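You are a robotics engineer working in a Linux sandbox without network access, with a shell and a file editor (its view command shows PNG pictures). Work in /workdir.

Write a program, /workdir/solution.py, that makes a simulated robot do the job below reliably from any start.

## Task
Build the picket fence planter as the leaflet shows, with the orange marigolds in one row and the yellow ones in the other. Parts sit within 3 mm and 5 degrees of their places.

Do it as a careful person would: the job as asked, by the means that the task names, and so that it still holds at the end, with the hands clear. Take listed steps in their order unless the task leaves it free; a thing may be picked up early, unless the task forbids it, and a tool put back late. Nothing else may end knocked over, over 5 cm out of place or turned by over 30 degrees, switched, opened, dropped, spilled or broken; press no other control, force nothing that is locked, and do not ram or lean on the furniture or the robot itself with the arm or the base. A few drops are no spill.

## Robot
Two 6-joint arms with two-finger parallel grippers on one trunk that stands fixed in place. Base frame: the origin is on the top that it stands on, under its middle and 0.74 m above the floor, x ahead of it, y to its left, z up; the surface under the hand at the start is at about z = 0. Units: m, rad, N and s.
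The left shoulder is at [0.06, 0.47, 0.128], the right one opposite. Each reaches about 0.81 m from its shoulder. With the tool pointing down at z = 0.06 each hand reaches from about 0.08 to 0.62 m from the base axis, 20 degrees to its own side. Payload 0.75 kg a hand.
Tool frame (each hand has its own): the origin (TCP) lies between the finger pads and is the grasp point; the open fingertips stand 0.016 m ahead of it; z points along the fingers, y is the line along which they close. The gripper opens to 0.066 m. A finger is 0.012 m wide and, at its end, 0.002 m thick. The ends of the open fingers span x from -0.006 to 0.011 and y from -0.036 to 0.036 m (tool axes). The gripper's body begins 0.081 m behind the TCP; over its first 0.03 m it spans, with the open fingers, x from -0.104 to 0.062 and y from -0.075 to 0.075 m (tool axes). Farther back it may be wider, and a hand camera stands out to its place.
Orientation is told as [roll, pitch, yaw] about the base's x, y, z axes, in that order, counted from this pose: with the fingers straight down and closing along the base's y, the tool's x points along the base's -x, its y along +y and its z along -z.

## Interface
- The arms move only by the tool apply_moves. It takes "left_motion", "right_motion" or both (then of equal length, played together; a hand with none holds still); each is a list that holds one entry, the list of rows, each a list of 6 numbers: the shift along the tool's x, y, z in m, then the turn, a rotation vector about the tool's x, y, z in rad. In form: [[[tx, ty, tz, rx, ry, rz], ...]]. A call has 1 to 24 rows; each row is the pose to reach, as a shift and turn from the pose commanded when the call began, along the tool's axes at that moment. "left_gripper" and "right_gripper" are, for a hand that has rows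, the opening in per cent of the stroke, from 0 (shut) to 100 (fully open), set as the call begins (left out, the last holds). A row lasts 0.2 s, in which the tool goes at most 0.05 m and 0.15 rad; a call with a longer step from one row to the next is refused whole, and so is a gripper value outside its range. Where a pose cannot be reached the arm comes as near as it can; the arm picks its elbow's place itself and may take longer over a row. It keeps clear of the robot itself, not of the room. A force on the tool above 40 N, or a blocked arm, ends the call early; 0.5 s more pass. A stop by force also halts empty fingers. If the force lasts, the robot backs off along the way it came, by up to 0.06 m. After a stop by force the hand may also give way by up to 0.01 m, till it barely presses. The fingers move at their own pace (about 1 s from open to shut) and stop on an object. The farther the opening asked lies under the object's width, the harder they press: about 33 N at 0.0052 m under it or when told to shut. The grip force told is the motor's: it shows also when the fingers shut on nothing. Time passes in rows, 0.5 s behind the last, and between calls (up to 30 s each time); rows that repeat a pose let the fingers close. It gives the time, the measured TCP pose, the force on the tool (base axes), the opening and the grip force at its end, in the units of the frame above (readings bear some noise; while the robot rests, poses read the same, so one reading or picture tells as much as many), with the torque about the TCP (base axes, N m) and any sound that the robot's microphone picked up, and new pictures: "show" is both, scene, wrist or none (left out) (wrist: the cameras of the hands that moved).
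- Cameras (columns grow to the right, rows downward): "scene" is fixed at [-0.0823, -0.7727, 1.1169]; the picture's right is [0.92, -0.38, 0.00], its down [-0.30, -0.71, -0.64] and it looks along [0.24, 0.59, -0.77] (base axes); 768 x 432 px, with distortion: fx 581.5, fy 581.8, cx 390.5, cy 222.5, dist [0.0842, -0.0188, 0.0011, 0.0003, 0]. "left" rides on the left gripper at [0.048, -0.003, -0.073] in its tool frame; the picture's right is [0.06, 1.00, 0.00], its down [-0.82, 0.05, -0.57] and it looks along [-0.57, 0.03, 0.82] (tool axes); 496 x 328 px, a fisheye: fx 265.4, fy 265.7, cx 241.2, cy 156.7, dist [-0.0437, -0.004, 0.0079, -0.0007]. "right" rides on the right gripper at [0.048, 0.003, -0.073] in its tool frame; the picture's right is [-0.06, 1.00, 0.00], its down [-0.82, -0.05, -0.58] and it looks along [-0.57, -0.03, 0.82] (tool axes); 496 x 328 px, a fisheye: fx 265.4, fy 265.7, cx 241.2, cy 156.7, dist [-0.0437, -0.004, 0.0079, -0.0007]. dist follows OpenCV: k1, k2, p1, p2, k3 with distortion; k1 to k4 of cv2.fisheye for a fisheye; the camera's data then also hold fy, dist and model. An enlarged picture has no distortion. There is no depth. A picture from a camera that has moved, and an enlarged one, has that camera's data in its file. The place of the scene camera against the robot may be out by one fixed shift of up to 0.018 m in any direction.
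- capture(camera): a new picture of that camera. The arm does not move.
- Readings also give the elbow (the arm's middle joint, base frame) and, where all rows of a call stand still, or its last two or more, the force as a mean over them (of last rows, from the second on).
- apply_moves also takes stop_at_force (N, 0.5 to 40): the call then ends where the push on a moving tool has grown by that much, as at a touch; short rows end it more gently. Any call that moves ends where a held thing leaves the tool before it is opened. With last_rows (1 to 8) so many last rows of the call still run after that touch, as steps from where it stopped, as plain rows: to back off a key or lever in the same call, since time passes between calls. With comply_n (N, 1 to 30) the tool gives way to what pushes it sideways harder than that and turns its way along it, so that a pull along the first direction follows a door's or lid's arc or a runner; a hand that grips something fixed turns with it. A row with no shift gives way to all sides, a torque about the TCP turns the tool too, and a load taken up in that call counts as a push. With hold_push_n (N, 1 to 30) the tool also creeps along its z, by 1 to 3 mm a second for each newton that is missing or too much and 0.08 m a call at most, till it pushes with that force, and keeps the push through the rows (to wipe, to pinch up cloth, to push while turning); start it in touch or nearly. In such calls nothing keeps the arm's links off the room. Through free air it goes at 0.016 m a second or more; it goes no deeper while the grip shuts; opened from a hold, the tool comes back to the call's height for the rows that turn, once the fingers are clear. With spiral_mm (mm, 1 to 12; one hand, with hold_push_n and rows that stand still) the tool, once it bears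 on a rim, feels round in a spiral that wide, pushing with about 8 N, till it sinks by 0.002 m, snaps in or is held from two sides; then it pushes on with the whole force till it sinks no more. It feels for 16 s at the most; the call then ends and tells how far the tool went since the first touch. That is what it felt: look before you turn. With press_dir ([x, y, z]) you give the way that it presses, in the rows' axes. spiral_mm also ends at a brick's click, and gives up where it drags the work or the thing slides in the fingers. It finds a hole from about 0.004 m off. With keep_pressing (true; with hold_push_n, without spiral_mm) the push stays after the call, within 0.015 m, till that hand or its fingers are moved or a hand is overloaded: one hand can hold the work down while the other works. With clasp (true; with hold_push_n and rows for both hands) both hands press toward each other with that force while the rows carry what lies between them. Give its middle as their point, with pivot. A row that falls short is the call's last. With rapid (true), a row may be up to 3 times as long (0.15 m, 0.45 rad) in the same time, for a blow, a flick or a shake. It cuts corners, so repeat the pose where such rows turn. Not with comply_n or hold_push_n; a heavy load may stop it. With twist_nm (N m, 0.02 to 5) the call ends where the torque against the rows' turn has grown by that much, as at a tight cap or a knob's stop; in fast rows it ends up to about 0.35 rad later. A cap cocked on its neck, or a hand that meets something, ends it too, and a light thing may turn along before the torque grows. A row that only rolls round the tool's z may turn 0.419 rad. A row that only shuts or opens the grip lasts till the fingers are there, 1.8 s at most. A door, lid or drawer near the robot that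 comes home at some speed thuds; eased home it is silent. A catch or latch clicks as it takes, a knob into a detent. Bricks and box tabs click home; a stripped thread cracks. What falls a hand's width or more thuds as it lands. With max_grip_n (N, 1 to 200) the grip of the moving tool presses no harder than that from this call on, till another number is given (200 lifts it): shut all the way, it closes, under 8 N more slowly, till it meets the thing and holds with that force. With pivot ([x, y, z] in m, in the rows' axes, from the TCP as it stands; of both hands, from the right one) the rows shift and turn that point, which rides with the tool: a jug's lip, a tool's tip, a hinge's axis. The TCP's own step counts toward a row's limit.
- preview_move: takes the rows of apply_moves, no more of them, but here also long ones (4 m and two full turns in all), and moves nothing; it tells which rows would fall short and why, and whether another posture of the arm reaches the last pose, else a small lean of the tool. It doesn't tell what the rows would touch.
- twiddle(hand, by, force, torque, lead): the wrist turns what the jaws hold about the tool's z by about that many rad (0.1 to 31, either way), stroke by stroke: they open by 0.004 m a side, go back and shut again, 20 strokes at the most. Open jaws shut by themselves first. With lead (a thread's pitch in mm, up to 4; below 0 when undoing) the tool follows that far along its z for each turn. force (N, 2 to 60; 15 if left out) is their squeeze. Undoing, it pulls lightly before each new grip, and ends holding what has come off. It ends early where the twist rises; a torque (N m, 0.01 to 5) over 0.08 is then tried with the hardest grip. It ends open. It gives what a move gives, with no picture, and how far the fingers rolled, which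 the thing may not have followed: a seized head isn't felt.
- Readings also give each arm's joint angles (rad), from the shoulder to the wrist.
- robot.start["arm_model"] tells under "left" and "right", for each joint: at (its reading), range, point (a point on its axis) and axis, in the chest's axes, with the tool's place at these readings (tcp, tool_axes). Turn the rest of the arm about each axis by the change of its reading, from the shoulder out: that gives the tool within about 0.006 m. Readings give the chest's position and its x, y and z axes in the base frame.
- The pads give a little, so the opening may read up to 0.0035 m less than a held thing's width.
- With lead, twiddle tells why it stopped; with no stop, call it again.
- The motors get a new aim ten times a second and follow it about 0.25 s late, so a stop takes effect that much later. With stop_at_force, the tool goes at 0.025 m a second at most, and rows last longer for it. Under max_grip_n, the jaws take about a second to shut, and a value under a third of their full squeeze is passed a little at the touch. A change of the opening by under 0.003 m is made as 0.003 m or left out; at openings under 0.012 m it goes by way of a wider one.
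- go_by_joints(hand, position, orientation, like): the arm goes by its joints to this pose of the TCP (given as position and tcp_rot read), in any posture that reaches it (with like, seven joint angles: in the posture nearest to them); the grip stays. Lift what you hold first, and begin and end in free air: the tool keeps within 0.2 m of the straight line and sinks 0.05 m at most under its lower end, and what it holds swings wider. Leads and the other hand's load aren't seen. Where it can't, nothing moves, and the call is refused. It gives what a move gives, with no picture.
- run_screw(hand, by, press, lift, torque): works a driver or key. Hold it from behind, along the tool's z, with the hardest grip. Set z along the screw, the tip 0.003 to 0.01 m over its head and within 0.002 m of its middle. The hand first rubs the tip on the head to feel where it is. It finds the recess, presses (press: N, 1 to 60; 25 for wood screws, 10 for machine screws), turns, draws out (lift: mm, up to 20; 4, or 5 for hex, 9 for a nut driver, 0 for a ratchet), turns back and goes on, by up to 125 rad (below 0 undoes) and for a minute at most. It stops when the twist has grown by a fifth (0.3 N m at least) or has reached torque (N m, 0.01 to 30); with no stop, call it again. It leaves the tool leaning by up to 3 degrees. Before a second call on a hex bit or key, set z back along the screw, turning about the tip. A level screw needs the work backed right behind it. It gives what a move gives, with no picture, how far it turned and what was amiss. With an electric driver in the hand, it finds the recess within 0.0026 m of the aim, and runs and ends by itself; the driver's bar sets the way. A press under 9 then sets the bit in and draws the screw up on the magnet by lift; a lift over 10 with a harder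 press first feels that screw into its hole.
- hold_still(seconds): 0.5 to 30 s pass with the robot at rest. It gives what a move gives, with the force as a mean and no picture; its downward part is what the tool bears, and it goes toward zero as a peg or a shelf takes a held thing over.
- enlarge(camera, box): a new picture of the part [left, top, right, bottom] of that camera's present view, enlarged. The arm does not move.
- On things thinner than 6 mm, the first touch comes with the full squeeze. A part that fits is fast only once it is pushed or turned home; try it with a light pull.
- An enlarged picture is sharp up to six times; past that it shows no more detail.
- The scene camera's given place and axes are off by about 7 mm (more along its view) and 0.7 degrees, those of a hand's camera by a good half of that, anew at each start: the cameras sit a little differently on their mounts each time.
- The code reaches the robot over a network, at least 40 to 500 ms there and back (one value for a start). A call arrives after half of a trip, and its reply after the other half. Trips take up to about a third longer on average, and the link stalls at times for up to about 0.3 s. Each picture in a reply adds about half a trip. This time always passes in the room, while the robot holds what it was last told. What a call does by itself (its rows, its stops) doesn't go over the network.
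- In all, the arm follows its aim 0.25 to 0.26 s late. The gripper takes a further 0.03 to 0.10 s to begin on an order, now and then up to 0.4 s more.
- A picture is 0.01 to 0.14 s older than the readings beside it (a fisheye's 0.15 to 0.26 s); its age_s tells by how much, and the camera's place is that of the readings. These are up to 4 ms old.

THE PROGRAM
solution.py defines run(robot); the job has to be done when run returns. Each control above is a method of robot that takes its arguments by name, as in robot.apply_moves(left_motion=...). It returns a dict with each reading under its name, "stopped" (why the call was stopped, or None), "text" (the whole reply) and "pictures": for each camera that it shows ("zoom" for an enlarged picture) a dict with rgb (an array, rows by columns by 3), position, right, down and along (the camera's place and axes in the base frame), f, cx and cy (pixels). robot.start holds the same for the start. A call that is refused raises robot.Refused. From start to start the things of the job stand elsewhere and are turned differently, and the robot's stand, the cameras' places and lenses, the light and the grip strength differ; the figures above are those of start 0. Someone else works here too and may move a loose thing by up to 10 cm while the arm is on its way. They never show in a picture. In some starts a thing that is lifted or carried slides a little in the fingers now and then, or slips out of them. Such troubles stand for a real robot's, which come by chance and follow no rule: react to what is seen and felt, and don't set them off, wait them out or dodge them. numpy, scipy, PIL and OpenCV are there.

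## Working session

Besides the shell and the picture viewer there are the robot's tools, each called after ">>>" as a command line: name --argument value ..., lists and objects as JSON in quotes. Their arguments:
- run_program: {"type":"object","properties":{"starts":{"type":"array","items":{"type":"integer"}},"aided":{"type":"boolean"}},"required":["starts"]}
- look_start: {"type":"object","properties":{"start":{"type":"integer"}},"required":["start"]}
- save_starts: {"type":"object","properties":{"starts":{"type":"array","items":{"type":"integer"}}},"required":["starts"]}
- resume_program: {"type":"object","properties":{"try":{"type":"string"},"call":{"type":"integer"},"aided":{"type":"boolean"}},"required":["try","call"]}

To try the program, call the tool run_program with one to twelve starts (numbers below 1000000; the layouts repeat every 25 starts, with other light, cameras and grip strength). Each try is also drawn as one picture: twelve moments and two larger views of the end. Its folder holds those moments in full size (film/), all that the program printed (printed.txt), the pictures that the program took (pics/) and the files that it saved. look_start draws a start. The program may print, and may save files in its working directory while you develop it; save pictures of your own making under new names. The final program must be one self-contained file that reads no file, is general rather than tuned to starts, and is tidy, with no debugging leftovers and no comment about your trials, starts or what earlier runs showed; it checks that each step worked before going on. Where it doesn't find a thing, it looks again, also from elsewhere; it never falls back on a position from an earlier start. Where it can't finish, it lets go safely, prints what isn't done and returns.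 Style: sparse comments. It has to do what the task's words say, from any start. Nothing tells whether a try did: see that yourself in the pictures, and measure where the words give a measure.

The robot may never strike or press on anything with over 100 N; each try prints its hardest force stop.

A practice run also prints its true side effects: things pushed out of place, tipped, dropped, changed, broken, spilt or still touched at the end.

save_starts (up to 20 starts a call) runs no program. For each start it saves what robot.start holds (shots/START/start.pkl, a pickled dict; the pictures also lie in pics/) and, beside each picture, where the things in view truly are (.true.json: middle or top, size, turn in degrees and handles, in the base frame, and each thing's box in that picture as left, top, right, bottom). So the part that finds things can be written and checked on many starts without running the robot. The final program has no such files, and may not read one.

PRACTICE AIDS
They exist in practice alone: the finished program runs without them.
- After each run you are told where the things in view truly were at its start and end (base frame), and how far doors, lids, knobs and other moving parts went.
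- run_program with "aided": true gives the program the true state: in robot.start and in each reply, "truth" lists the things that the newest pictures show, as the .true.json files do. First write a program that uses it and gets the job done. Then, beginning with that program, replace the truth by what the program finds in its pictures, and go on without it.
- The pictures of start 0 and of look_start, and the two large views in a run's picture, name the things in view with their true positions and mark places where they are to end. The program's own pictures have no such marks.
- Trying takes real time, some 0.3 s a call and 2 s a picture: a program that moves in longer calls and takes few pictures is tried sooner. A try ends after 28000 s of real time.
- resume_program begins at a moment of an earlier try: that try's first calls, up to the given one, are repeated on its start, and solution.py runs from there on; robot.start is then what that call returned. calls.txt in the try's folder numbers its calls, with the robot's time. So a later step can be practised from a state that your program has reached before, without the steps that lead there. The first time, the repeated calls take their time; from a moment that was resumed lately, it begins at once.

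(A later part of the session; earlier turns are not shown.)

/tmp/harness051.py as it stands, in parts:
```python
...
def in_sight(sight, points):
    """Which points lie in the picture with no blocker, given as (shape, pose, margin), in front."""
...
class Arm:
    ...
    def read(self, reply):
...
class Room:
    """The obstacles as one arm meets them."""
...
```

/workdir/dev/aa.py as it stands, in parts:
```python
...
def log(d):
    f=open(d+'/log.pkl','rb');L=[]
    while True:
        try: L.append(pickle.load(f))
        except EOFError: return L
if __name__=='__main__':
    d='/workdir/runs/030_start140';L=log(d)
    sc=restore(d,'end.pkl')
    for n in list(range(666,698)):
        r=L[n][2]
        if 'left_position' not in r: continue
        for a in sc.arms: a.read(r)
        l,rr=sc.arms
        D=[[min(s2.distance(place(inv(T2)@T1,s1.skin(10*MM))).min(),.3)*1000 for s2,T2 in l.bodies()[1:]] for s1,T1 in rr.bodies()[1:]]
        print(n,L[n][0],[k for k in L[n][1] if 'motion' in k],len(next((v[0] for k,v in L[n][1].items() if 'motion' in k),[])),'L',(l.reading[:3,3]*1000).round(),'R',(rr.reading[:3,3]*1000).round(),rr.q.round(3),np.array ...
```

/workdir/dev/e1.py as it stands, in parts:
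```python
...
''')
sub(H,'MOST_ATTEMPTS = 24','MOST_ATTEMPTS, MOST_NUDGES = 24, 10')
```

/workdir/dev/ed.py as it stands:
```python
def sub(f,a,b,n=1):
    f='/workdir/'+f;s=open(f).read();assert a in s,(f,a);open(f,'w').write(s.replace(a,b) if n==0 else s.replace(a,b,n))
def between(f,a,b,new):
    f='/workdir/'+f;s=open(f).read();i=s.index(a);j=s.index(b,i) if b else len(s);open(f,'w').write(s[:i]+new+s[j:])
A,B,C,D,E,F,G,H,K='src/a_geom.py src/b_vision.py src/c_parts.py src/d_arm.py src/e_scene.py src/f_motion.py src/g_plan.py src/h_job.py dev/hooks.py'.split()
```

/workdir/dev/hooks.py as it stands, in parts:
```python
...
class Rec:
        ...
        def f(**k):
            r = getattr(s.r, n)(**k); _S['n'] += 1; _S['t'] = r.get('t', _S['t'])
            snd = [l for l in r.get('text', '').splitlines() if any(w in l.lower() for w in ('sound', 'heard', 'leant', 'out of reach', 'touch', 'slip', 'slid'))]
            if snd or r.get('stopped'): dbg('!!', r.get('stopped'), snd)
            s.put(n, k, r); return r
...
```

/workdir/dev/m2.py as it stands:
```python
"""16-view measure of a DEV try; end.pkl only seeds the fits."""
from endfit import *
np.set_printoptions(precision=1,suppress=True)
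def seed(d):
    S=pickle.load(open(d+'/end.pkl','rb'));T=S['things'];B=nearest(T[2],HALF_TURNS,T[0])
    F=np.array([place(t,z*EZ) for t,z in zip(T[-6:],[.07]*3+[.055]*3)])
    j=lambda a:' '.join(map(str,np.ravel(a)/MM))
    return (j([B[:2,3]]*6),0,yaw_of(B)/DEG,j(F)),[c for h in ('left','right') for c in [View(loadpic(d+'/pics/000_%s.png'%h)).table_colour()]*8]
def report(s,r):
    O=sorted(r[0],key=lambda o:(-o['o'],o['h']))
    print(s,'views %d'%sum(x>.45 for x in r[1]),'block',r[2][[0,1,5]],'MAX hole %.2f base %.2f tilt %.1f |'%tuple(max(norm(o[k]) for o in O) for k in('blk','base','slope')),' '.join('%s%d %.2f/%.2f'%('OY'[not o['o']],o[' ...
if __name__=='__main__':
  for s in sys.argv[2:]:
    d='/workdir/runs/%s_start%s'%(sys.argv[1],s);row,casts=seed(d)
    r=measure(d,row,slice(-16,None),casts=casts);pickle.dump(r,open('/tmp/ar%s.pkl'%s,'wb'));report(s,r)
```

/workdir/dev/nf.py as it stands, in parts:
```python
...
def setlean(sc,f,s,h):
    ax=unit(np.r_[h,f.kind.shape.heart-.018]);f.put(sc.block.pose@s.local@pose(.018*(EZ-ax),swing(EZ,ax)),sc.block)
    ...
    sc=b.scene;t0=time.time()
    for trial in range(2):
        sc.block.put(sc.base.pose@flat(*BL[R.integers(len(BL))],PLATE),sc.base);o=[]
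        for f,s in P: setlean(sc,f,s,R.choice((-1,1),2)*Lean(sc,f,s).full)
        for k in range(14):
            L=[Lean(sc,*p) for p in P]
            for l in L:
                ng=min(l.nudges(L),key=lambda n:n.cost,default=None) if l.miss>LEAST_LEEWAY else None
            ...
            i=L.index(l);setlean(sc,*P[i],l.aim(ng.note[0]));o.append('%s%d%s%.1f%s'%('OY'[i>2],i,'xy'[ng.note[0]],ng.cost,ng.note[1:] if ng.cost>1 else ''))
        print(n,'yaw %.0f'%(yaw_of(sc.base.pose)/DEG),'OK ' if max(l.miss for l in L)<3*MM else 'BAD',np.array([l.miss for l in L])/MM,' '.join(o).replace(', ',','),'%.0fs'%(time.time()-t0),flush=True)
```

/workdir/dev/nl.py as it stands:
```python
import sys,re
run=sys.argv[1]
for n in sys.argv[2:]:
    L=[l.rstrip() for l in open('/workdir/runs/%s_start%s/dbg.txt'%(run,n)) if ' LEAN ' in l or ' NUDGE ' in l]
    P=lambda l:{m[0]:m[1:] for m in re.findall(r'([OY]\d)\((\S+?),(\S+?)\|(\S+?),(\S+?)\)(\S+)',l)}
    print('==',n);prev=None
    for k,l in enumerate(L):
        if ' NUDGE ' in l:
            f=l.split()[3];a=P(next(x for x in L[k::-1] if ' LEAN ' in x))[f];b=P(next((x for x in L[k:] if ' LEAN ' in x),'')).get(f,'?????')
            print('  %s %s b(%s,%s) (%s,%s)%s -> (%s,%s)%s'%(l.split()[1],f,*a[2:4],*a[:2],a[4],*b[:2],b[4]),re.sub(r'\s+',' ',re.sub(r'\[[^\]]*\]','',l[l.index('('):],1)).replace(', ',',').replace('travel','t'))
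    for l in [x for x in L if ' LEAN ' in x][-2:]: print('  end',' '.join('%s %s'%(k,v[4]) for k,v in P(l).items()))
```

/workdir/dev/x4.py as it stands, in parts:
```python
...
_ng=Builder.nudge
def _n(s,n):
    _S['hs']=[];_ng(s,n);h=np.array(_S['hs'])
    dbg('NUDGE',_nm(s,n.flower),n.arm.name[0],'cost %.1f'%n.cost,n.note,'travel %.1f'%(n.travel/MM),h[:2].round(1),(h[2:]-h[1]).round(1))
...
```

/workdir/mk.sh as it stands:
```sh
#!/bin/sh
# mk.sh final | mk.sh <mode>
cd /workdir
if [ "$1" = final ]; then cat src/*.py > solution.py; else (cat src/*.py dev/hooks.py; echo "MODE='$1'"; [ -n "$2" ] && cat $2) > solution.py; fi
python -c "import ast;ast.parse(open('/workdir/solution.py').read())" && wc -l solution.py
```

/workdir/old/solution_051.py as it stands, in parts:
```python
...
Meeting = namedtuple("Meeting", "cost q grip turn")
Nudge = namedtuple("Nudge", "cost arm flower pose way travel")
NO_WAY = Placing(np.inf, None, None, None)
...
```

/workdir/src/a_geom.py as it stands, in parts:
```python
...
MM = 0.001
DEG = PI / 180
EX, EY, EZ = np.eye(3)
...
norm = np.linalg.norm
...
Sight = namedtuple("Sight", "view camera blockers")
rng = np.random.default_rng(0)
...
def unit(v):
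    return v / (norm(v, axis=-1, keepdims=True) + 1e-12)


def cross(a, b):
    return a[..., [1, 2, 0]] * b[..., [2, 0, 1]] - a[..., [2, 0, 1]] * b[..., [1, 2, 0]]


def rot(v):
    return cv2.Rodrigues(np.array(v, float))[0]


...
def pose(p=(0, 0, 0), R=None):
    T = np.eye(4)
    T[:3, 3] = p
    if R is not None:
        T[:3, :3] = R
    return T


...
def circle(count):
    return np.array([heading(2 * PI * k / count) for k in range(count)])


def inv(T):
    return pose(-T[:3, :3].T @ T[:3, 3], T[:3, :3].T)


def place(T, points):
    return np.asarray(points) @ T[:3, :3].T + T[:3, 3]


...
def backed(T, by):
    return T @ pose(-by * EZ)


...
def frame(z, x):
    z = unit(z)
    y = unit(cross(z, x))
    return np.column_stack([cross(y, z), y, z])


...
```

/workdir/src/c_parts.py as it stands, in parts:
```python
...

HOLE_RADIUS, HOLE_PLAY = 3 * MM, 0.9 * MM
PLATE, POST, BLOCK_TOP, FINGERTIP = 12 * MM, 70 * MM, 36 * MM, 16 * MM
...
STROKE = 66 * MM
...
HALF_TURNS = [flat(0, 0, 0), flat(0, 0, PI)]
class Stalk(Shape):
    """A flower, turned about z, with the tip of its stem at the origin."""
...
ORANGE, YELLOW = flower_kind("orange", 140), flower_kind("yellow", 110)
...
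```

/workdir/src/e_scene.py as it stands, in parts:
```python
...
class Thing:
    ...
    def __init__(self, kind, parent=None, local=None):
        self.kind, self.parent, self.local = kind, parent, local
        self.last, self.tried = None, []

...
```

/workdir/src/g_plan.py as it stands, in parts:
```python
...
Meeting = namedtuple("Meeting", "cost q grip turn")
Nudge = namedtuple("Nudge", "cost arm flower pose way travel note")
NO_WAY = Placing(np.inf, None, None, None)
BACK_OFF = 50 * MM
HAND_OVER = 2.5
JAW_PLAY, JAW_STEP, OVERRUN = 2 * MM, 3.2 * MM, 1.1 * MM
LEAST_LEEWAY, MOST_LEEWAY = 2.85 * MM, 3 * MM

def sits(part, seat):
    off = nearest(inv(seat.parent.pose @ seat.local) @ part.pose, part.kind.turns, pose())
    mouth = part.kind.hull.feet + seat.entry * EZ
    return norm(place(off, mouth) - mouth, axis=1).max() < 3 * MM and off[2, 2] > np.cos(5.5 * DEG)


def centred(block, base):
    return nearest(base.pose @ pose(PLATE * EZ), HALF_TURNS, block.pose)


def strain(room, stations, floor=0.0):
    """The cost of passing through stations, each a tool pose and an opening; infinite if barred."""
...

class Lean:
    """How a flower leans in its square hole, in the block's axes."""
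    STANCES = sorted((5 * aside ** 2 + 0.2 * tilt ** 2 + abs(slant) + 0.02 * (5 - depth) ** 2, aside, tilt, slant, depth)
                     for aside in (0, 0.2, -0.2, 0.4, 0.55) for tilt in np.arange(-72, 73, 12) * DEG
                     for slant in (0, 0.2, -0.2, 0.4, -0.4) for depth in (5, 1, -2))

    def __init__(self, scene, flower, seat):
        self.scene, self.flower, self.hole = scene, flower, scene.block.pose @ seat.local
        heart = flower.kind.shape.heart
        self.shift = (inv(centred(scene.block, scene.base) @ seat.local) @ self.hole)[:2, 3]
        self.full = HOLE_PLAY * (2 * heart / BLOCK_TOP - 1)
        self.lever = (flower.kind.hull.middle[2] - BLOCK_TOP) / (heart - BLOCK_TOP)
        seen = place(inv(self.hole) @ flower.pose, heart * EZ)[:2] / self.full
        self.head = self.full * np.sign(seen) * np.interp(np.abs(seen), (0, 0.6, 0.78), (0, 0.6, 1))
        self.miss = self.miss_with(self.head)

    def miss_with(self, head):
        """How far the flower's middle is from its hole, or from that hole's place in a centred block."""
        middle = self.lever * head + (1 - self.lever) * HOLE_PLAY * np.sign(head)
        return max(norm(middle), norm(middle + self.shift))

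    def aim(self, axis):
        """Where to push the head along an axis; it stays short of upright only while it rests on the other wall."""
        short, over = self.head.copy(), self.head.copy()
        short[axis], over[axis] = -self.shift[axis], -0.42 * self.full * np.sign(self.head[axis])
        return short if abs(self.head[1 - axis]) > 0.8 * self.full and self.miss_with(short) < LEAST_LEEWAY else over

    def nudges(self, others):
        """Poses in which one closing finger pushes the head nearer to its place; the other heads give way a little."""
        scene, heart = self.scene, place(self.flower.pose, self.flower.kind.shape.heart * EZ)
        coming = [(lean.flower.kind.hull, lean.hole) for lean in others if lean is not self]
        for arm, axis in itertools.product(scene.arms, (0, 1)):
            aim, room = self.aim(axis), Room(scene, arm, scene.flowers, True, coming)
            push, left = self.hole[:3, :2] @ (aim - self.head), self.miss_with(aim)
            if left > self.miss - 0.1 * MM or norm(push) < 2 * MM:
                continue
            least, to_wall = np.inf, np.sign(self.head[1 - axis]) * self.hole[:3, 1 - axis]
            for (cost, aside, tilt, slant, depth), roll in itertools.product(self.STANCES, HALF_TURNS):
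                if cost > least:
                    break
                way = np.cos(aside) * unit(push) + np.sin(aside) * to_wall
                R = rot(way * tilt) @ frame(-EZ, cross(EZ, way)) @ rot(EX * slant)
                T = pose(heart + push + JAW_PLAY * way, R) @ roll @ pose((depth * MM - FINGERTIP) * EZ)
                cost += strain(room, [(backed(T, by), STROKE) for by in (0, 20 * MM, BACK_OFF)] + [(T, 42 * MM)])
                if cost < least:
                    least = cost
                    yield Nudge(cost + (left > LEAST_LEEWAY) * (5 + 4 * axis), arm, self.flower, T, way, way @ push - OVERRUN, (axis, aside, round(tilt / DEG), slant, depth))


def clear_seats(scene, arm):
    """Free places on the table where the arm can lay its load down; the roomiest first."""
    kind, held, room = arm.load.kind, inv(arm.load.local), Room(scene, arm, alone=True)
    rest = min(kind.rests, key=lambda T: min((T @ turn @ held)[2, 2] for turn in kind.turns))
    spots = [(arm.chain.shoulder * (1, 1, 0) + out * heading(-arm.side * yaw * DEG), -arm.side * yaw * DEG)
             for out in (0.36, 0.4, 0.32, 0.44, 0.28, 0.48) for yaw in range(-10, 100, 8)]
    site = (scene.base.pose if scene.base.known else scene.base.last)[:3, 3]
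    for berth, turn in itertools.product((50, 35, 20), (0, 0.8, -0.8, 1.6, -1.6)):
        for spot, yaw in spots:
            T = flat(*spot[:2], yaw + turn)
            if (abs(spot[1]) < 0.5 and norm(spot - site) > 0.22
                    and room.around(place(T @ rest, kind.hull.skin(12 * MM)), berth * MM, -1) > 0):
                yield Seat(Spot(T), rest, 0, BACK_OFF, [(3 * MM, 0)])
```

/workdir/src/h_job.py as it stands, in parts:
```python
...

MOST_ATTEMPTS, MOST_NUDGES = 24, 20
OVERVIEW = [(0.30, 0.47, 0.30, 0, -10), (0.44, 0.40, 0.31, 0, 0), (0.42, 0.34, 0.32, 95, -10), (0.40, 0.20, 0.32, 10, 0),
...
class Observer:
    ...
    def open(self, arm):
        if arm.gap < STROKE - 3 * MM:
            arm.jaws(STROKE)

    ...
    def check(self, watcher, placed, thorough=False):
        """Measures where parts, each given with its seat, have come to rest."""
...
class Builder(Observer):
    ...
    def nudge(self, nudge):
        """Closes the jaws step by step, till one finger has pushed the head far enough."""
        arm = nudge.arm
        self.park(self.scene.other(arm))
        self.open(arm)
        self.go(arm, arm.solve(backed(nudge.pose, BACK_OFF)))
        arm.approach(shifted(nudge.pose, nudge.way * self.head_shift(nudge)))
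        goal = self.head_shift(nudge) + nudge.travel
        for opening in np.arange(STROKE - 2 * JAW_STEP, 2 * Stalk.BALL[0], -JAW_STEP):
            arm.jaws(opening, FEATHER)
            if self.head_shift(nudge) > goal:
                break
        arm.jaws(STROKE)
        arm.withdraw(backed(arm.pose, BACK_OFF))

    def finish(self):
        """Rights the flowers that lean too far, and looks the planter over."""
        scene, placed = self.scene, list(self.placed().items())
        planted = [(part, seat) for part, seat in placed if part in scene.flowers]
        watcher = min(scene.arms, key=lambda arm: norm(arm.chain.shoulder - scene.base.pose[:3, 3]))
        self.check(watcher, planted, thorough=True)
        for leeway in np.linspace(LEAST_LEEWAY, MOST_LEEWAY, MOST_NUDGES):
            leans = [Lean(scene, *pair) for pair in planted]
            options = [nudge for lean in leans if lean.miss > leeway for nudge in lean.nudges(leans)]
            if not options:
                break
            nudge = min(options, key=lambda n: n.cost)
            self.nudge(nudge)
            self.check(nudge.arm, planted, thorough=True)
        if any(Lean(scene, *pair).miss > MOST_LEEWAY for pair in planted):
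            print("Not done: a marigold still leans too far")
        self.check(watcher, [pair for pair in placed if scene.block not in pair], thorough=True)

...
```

```bash
cd /workdir/dev && python - <<'E'
from ed import *
between(G,'class Lean:','def clear_seats(','''class Lean:
    """How a flower leans in its square hole, in the block's axes, and how to right it."""
    STANCES = sorted((5 * aside ** 2 + 0.2 * tilt ** 2 + abs(slant) + 0.02 * (5 - depth) ** 2, aside, tilt, slant, depth)
                     for aside in (0, 0.2, -0.2, 0.4, 0.55) for tilt in np.arange(-72, 73, 12) * DEG
                     for slant in (0, 0.2, -0.2, 0.4, -0.4) for depth in (5, 1, -2))

    def __init__(self, scene, flower, seat):
        self.scene, self.flower, self.hole = scene, flower, scene.block.pose @ seat.local
        self.heart = place(flower.pose, flower.kind.shape.heart * EZ)
        self.shift = (inv(centred(scene.block, scene.base) @ seat.local) @ self.hole)[:2, 3]
        height = flower.kind.shape.heart - BLOCK_TOP
        self.full, self.lever = HOLE_PLAY + HOLE_SLOPE * height, (flower.kind.hull.middle[2] - BLOCK_TOP) / height
        self.head = np.clip(place(inv(self.hole), self.heart)[:2], -self.full, self.full)
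        self.miss = self.miss_with(self.head)
        self.leeway = np.interp(flower.nudged, (2, 6), ((2.5 if flower.kind is ORANGE else 2.8) * MM, TOLERANCE))

    def miss_with(self, head):
        """How far the flower's middle is from its hole, or from that hole's place in a centred block."""
        middle = self.lever * head + (1 - self.lever) * HOLE_PLAY * np.sign(head)
        return max(norm(middle), norm(middle + self.shift))

    def aim(self, axis):
        """A head stays put a little past upright; short of that, only while it rests on the other wall."""
        short, over = self.head.copy(), self.head.copy()
        short[axis], over[axis] = -self.shift[axis], -0.38 * self.full * np.sign(self.head[axis])
        return short if axis and abs(self.head[0]) > 0.7 * self.full and self.miss_with(over) > self.leeway else over

    def stance(self, room, axis, push):
        """The best pose in which one closing finger gives the head this push while the camera sees it."""
        arm, best = room.arm, Nudge(np.inf, *[None] * 5)
        to_wall, play = np.sign(self.head[1 - axis]) * self.hole[:3, 1 - axis], JAW_PLAY + rng.uniform(0, JAW_STEP / 2)
        rim, blockers = self.heart + Stalk.BALL[0] * circle(12), self.scene.blockers([self.flower])
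        for (cost, aside, tilt, slant, depth), roll in itertools.product(self.STANCES, HALF_TURNS):
            cost += rng.uniform(0, 0.5 * max(self.flower.nudged - 1, 0))
            if cost < best.cost:
                way = np.cos(aside) * unit(push) + np.sin(aside) * to_wall
                R = rot(way * tilt) @ frame(-EZ, cross(EZ, way)) @ rot(EX * slant)
                T = pose(self.heart + push + play * way, R) @ roll @ pose((depth * MM - FINGERTIP) * EZ)
                cost += strain(room, [(backed(T, by), STROKE) for by in (0, 20 * MM, BACK_OFF)] + [(T, 42 * MM)])
                if cost < best.cost and in_sight(Sight(arm.lens, T @ arm.eye, blockers), rim).mean() > 0.7:
                    best = Nudge(cost, arm, self.flower, T, way, way @ push - OVERRUN)
        return best

    def nudge(self, leans):
        """The next push, if one is needed and can be given: along the row first, where its neighbours give way a little."""
        scene, options = self.scene, []
        if self.miss < self.leeway or self.flower.nudged >= MOST_NUDGES:
            return None
        row = [lean for lean in leans if lean.flower.kind is self.flower.kind]
        upright = [(lean.flower.kind.hull, lean.hole) for lean in row if lean is not self]
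        for arm, axis in itertools.product(scene.arms, (0, 1)):
            push, left = self.hole[:3, :2] @ (self.aim(axis) - self.head), self.miss_with(self.aim(axis))
            if left < self.miss - 0.1 * MM and norm(push) > 2 * MM:
                best = self.stance(Room(scene, arm, [lean.flower for lean in row], True, upright), axis, push)
                options.append(best._replace(cost=best.cost + (left > self.leeway) * (5 + 4 * axis)))
        return min((nudge for nudge in options if nudge.cost < np.inf), key=lambda nudge: nudge.cost, default=None)


''')
sub(G,'"cost arm flower pose way travel note"','"cost arm flower pose way travel"')
sub(G,'JAW_PLAY, JAW_STEP, OVERRUN = 2 * MM, 3.2 * MM, 1.1 * MM\nLEAST_LEEWAY, MOST_LEEWAY = 2.85 * MM, 3 * MM','JAW_PLAY, JAW_STEP, OVERRUN = 1.5 * MM, 3.2 * MM, 1.1 * MM\nTOLERANCE, MOST_NUDGES = 3 * MM, 9')
sub(G,'axis=1).max() < 3 * MM and off[2, 2]','axis=1).max() < TOLERANCE and off[2, 2]')
sub(C,'HOLE_RADIUS, HOLE_PLAY = 3 * MM, 0.9 * MM','HOLE_RADIUS, HOLE_PLAY, HOLE_SLOPE = 3 * MM, 0.9 * MM, 0.056')
sub(E,'self.last, self.tried = None, []','self.last, self.tried, self.nudged = None, [], 0')
sub(H,'MOST_ATTEMPTS, MOST_NUDGES = 24, 20','MOST_ATTEMPTS = 24')
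between(H,'        self.check(watcher, planted, thorough=True)\n','        self.check(watcher, [pair for pair in placed if','''        while True:
            self.check(watcher, planted, thorough=True)
            leans = [Lean(scene, *pair) for pair in planted]
            nudges = [nudge for nudge in (lean.nudge(leans) for lean in leans) if nudge]
            if not nudges:
                break
            tightest = max(nudges, key=lambda nudge: (nudge.flower.kind is YELLOW, nudge.cost))
            self.nudge(tightest)
            watcher = tightest.arm
        if any(lean.miss > TOLERANCE for lean in leans):
            print("Not done: a marigold still leans too far")
''')
sub(H,'''        arm = nudge.arm
''','''        arm = nudge.arm
        nudge.flower.nudged += 1
''')
s=open('x4.py').read()
s=s.replace("n.note,","_note(s,n),").replace("def _n(s,n):","""def _note(s,n):
    w=np.abs(n.way@s.scene.block.pose[:3,:2]);return (int(w[1]>w[0]),round(float(np.arcsin(w.min())),2),round(float(np.arcsin(n.pose[2,0])/DEG)),round(float(n.pose[2,1]),1))
def _n(s,n):""")
open('x4.py','w').write(s)
s=open('nf.py').read()
i=s.index("            for l in L:");j=s.index("        print(n,'yaw")
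s=s[:i]+'''            N=[x for x in (l.nudge(L) for l in L) if x]
            if not N: break
            ng=max(N,key=lambda x:(x.flower.kind is YELLOW,x.cost));i=[l.flower for l in L].index(ng.flower);ax=int(np.argmax(np.abs(ng.way@sc.block.pose[:3,:2])))
            setlean(sc,*P[i],L[i].aim(ax));ng.flower.nudged+=1;o.append('%s%d%s%.1f'%('OY'[i>2],i,'xy'[ax],ng.cost))
'''+s[j:]
s=s.replace("*Lean(sc,f,s).full)","*Lean(sc,f,s).full*.92);f.nudged=0").replace('range(2)','range(1)')
open('nf.py','w').write(s)
E
grep -n "def circle" -A4 ../src/a_geom.py; sed -i "s/l\[l.index('('):\],1)/l[l.index('('):],count=1)/" nl.py
(timeout 570 python nf.py 0 1 2 3 4 5 6 7 8 9 10 11 12 > /tmp/n1.txt 2>&1 & timeout 570 python nf.py 13 14 15 16 17 18 19 20 21 22 23 24 > /tmp/n2.txt 2>&1; wait); cat /tmp/n1.txt /tmp/n2.txt
```

```text
66:def circle(count):
67-    return np.array([heading(2 * PI * k / count) for k in range(count)])
68-
69-
70-def inv(T):
0 yaw -87 OK  [3.  2.  2.  2.8 2.6 2.6] Y3y0.0 O1x6.7 O0x5.7 O2x5.7 O2y0.0 O1y0.0 13s
1 yaw 44 OK  [2.4 2.  2.  2.6 2.3 2.3] Y4x2.4 Y5x1.0 O1x6.7 O2x5.5 O0x5.4 O2y0.0 O1y0.0 O0y0.0 20s
2 yaw -49 OK  [2.  2.  2.3 2.6 2.6 2.6] Y3x0.4 O1x6.7 O0x5.4 O2x5.4 O0y0.2 O1y0.1 O2y0.0 10s
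3 yaw -89 OK  [3.  2.1 2.  2.8 2.6 2.2] Y5y2.2 Y3y0.0 O1x6.7 O1y9.0 O2x5.4 O0x5.4 O1y0.1 O2y0.0 21s
4 yaw -86 OK  [2.2 2.2 2.3 2.7 2.8 2.6] Y4x0.4 O1x6.7 O0x5.9 O2x5.6 O0y0.0 O1y0.0 O2y0.0 9s
5 yaw -77 OK  [2.  2.  2.2 2.6 2.2 2.6] Y4y3.2 O1x6.7 O0x5.9 O2x5.4 O2y0.0 O0y0.0 O1y0.0 11s
6 yaw 7 OK  [2.  2.4 2.4 2.6 2.7 2.2] Y4y3.7 Y5x0.6 O2y9.0 O1y9.0 O0x5.4 O1x2.6 O2x0.7 O0y0.0 16s
7 yaw 57 OK  [2.5 2.  2.  2.2 2.2 2.6] Y3y0.3 O1x6.8 Y4y2.9 O1y9.0 O2x5.7 O2y9.0 O0x5.4 O2y0.3 O1y0.2 O0y0.0 25s
8 yaw -25 OK  [2.4 2.  3.  2.2 2.7 2.6] Y4x3.0 Y3x1.0 O0y9.1 O1x7.1 O2x5.7 O0x0.5 O1y0.0 21s
9 yaw -90 BAD [3.  2.  3.  2.6 2.6 2.6] O1x6.7 O0x5.7 O2x5.4 O1y0.0 7s
10 yaw -25 OK  [2.  2.2 2.  2.6 2.3 2.2] Y4x2.0 Y5y1.8 O1x6.7 O1y9.0 O0x5.7 O2x5.4 O1y0.1 O0y0.0 O2y0.0 23s
11 yaw -90 OK  [2.  2.  2.2 2.7 2.6 2.2] Y5y1.5 O1x6.8 O0x5.4 O2x5.4 O1y0.0 O2y0.0 O0y0.0 15s
12 yaw -90 OK  [2.4 2.  2.3 2.6 2.6 2.6] O1x6.8 O2x5.7 O0x5.4 O0y0.0 O1y0.0 O2y0.0 7s
13 yaw -90 OK  [2.  2.2 2.  2.6 2.6 2.7] Y5x1.0 O1x6.8 O0x5.7 O2x5.4 O2y0.0 O0y0.0 O1y0.0 14s
14 yaw 27 OK  [2.  2.  2.4 2.6 2.6 2.6] O1x7.1 O1y9.0 O2x6.2 O0x5.4 O1y0.2 O2y0.0 O0y0.0 16s
15 yaw -3 OK  [2.  2.  2.  2.2 2.2 2.6] Y4x2.7 Y3y0.8 O1x6.7 O2x5.4 O0x5.4 O0y0.0 O1y0.0 O2y0.0 20s
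16 yaw -83 OK  [2.2 3.  3.  2.2 2.7 2.2] Y5y4.1 Y4x0.9 Y3y0.0 O1x6.7 O2x6.0 O0x5.9 O0y0.0 23s
17 yaw 46 OK  [2.  2.4 2.2 2.7 2.8 2.6] O1y9.0 O2x5.7 O0x5.4 O1x2.9 O2y0.0 O0y0.0 11s
18 yaw -6 OK  [2.  2.  3.  2.2 2.5 2.2] Y4x2.7 Y3y1.2 Y5x0.4 O1x6.6 O0x5.8 O2x5.5 O0x5.4 O0y0.0 O1y0.0 24s
19 yaw -36 OK  [2.  2.  2.5 2.7 2.7 2.6] O1x6.7 O2x5.7 O0x5.4 O0y0.1 O1y0.1 O2y0.0 5s
20 yaw 86 OK  [2.  2.3 3.  2.6 2.6 2.6] O1y9.0 O0x5.7 O0x5.4 O2x5.4 O1x2.7 O0y0.0 18s
21 yaw -1 BAD [2.  2.  3.1 2.2 2.6 2.6] Y3x0.8 O1x6.8 O1x7.2 O0x5.9 O0x5.6 O2x5.4 O0y0.2 O1y0.2 14s
22 yaw 80 OK  [2.5 2.1 2.  2.6 2.7 2.7] Y4y2.3 O1x7.0 O0x5.7 O0y9.0 O2x5.4 O1y0.0 O2y0.0 17s
23 yaw -1 OK  [2.  2.  2.2 2.7 2.6 2.6] Y5x0.9 O1x7.0 O0x6.0 O2x5.7 O0y0.1 O1y0.1 O2y0.0 13s
24 yaw -45 OK  [2.  2.  2.1 2.2 2.6 2.2] Y5y0.9 Y3y0.0 O1x6.7 O0x5.4 O2x5.4 O0y0.0 O1y0.0 O2y0.0 15s
```

```bash
cd /workdir/dev && python - <<'E'
from ed import *
sub(G,'if left < self.miss - 0.1 * MM and norm(push) > 2 * MM:','if (self.on_wall[axis] or left < self.miss - 0.1 * MM) and norm(push) > 2 * MM:')
sub(G,'if axis and abs(self.head[0]) > 0.7 * self.full and','if axis and self.on_wall[0] and')
sub(G,'        self.miss = self.miss_with(self.head)\n','        self.miss, self.on_wall = self.miss_with(self.head), np.abs(self.head) > 0.7 * self.full\n')
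E
(timeout 300 python nf.py 0 3 8 9 > /tmp/n1.txt 2>&1 & timeout 300 python nf.py 16 18 20 21 > /tmp/n2.txt 2>&1; wait); cat /tmp/n1.txt /tmp/n2.txt; cd ..; ./mk.sh full dev/x4.py
```

```text
0 yaw -87 OK  [2.1 2.  2.  2.8 2.6 2.6] Y3y0.0 O1x6.7 O0x5.7 O0y9.0 O2x5.7 O0y0.1 O2y0.0 O1y0.0 16s
3 yaw -89 OK  [2.  2.1 2.  2.8 2.6 2.2] Y5y2.5 Y3y0.0 O1x6.7 O1y9.0 O2x5.4 O0x5.4 O0y9.0 O1y0.1 O0y0.0 O2y0.0 25s
8 yaw -25 OK  [2.5 2.  2.4 2.2 2.7 2.6] Y4x3.0 Y3x1.0 O1x7.1 O2x5.7 O2y9.0 O0x5.5 O2y0.1 O0y0.1 O1y0.0 23s
9 yaw -90 OK  [2.4 2.  2.4 2.6 2.6 2.6] O1x6.7 O0x5.7 O0y9.0 O2x5.4 O2y9.0 O2y0.1 O0y0.1 O1y0.0 12s
16 yaw -83 OK  [2.2 2.5 2.5 2.2 2.7 2.2] Y5y4.1 Y4x0.9 Y3y0.0 O1x6.7 O1y9.0 O2x6.1 O2y9.0 O0x5.8 O2y0.2 O1y0.0 O0y0.0 37s
18 yaw -6 OK  [2.  2.  2.4 2.2 2.5 2.2] Y4x2.8 Y3y1.2 Y5x0.4 O1x6.8 O0x5.9 O2x5.5 O2y9.0 O0x5.4 O2y0.2 O0y0.1 O1y0.0 28s
20 yaw 86 OK  [2.  2.  2.4 2.6 2.6 2.6] O1x6.8 O1x6.7 O0x5.7 O0x5.4 O2x5.4 O2y9.0 O2y0.1 O1y0.1 O0y0.1 16s
21 yaw -1 OK  [2.  2.  2.5 2.2 2.6 2.6] Y3x0.8 O1x7.0 O1x7.1 O0x5.9 O0x5.6 O2x5.4 O2y9.0 O0y0.2 O1y0.2 O2y0.1 16s
2250 solution.py
```

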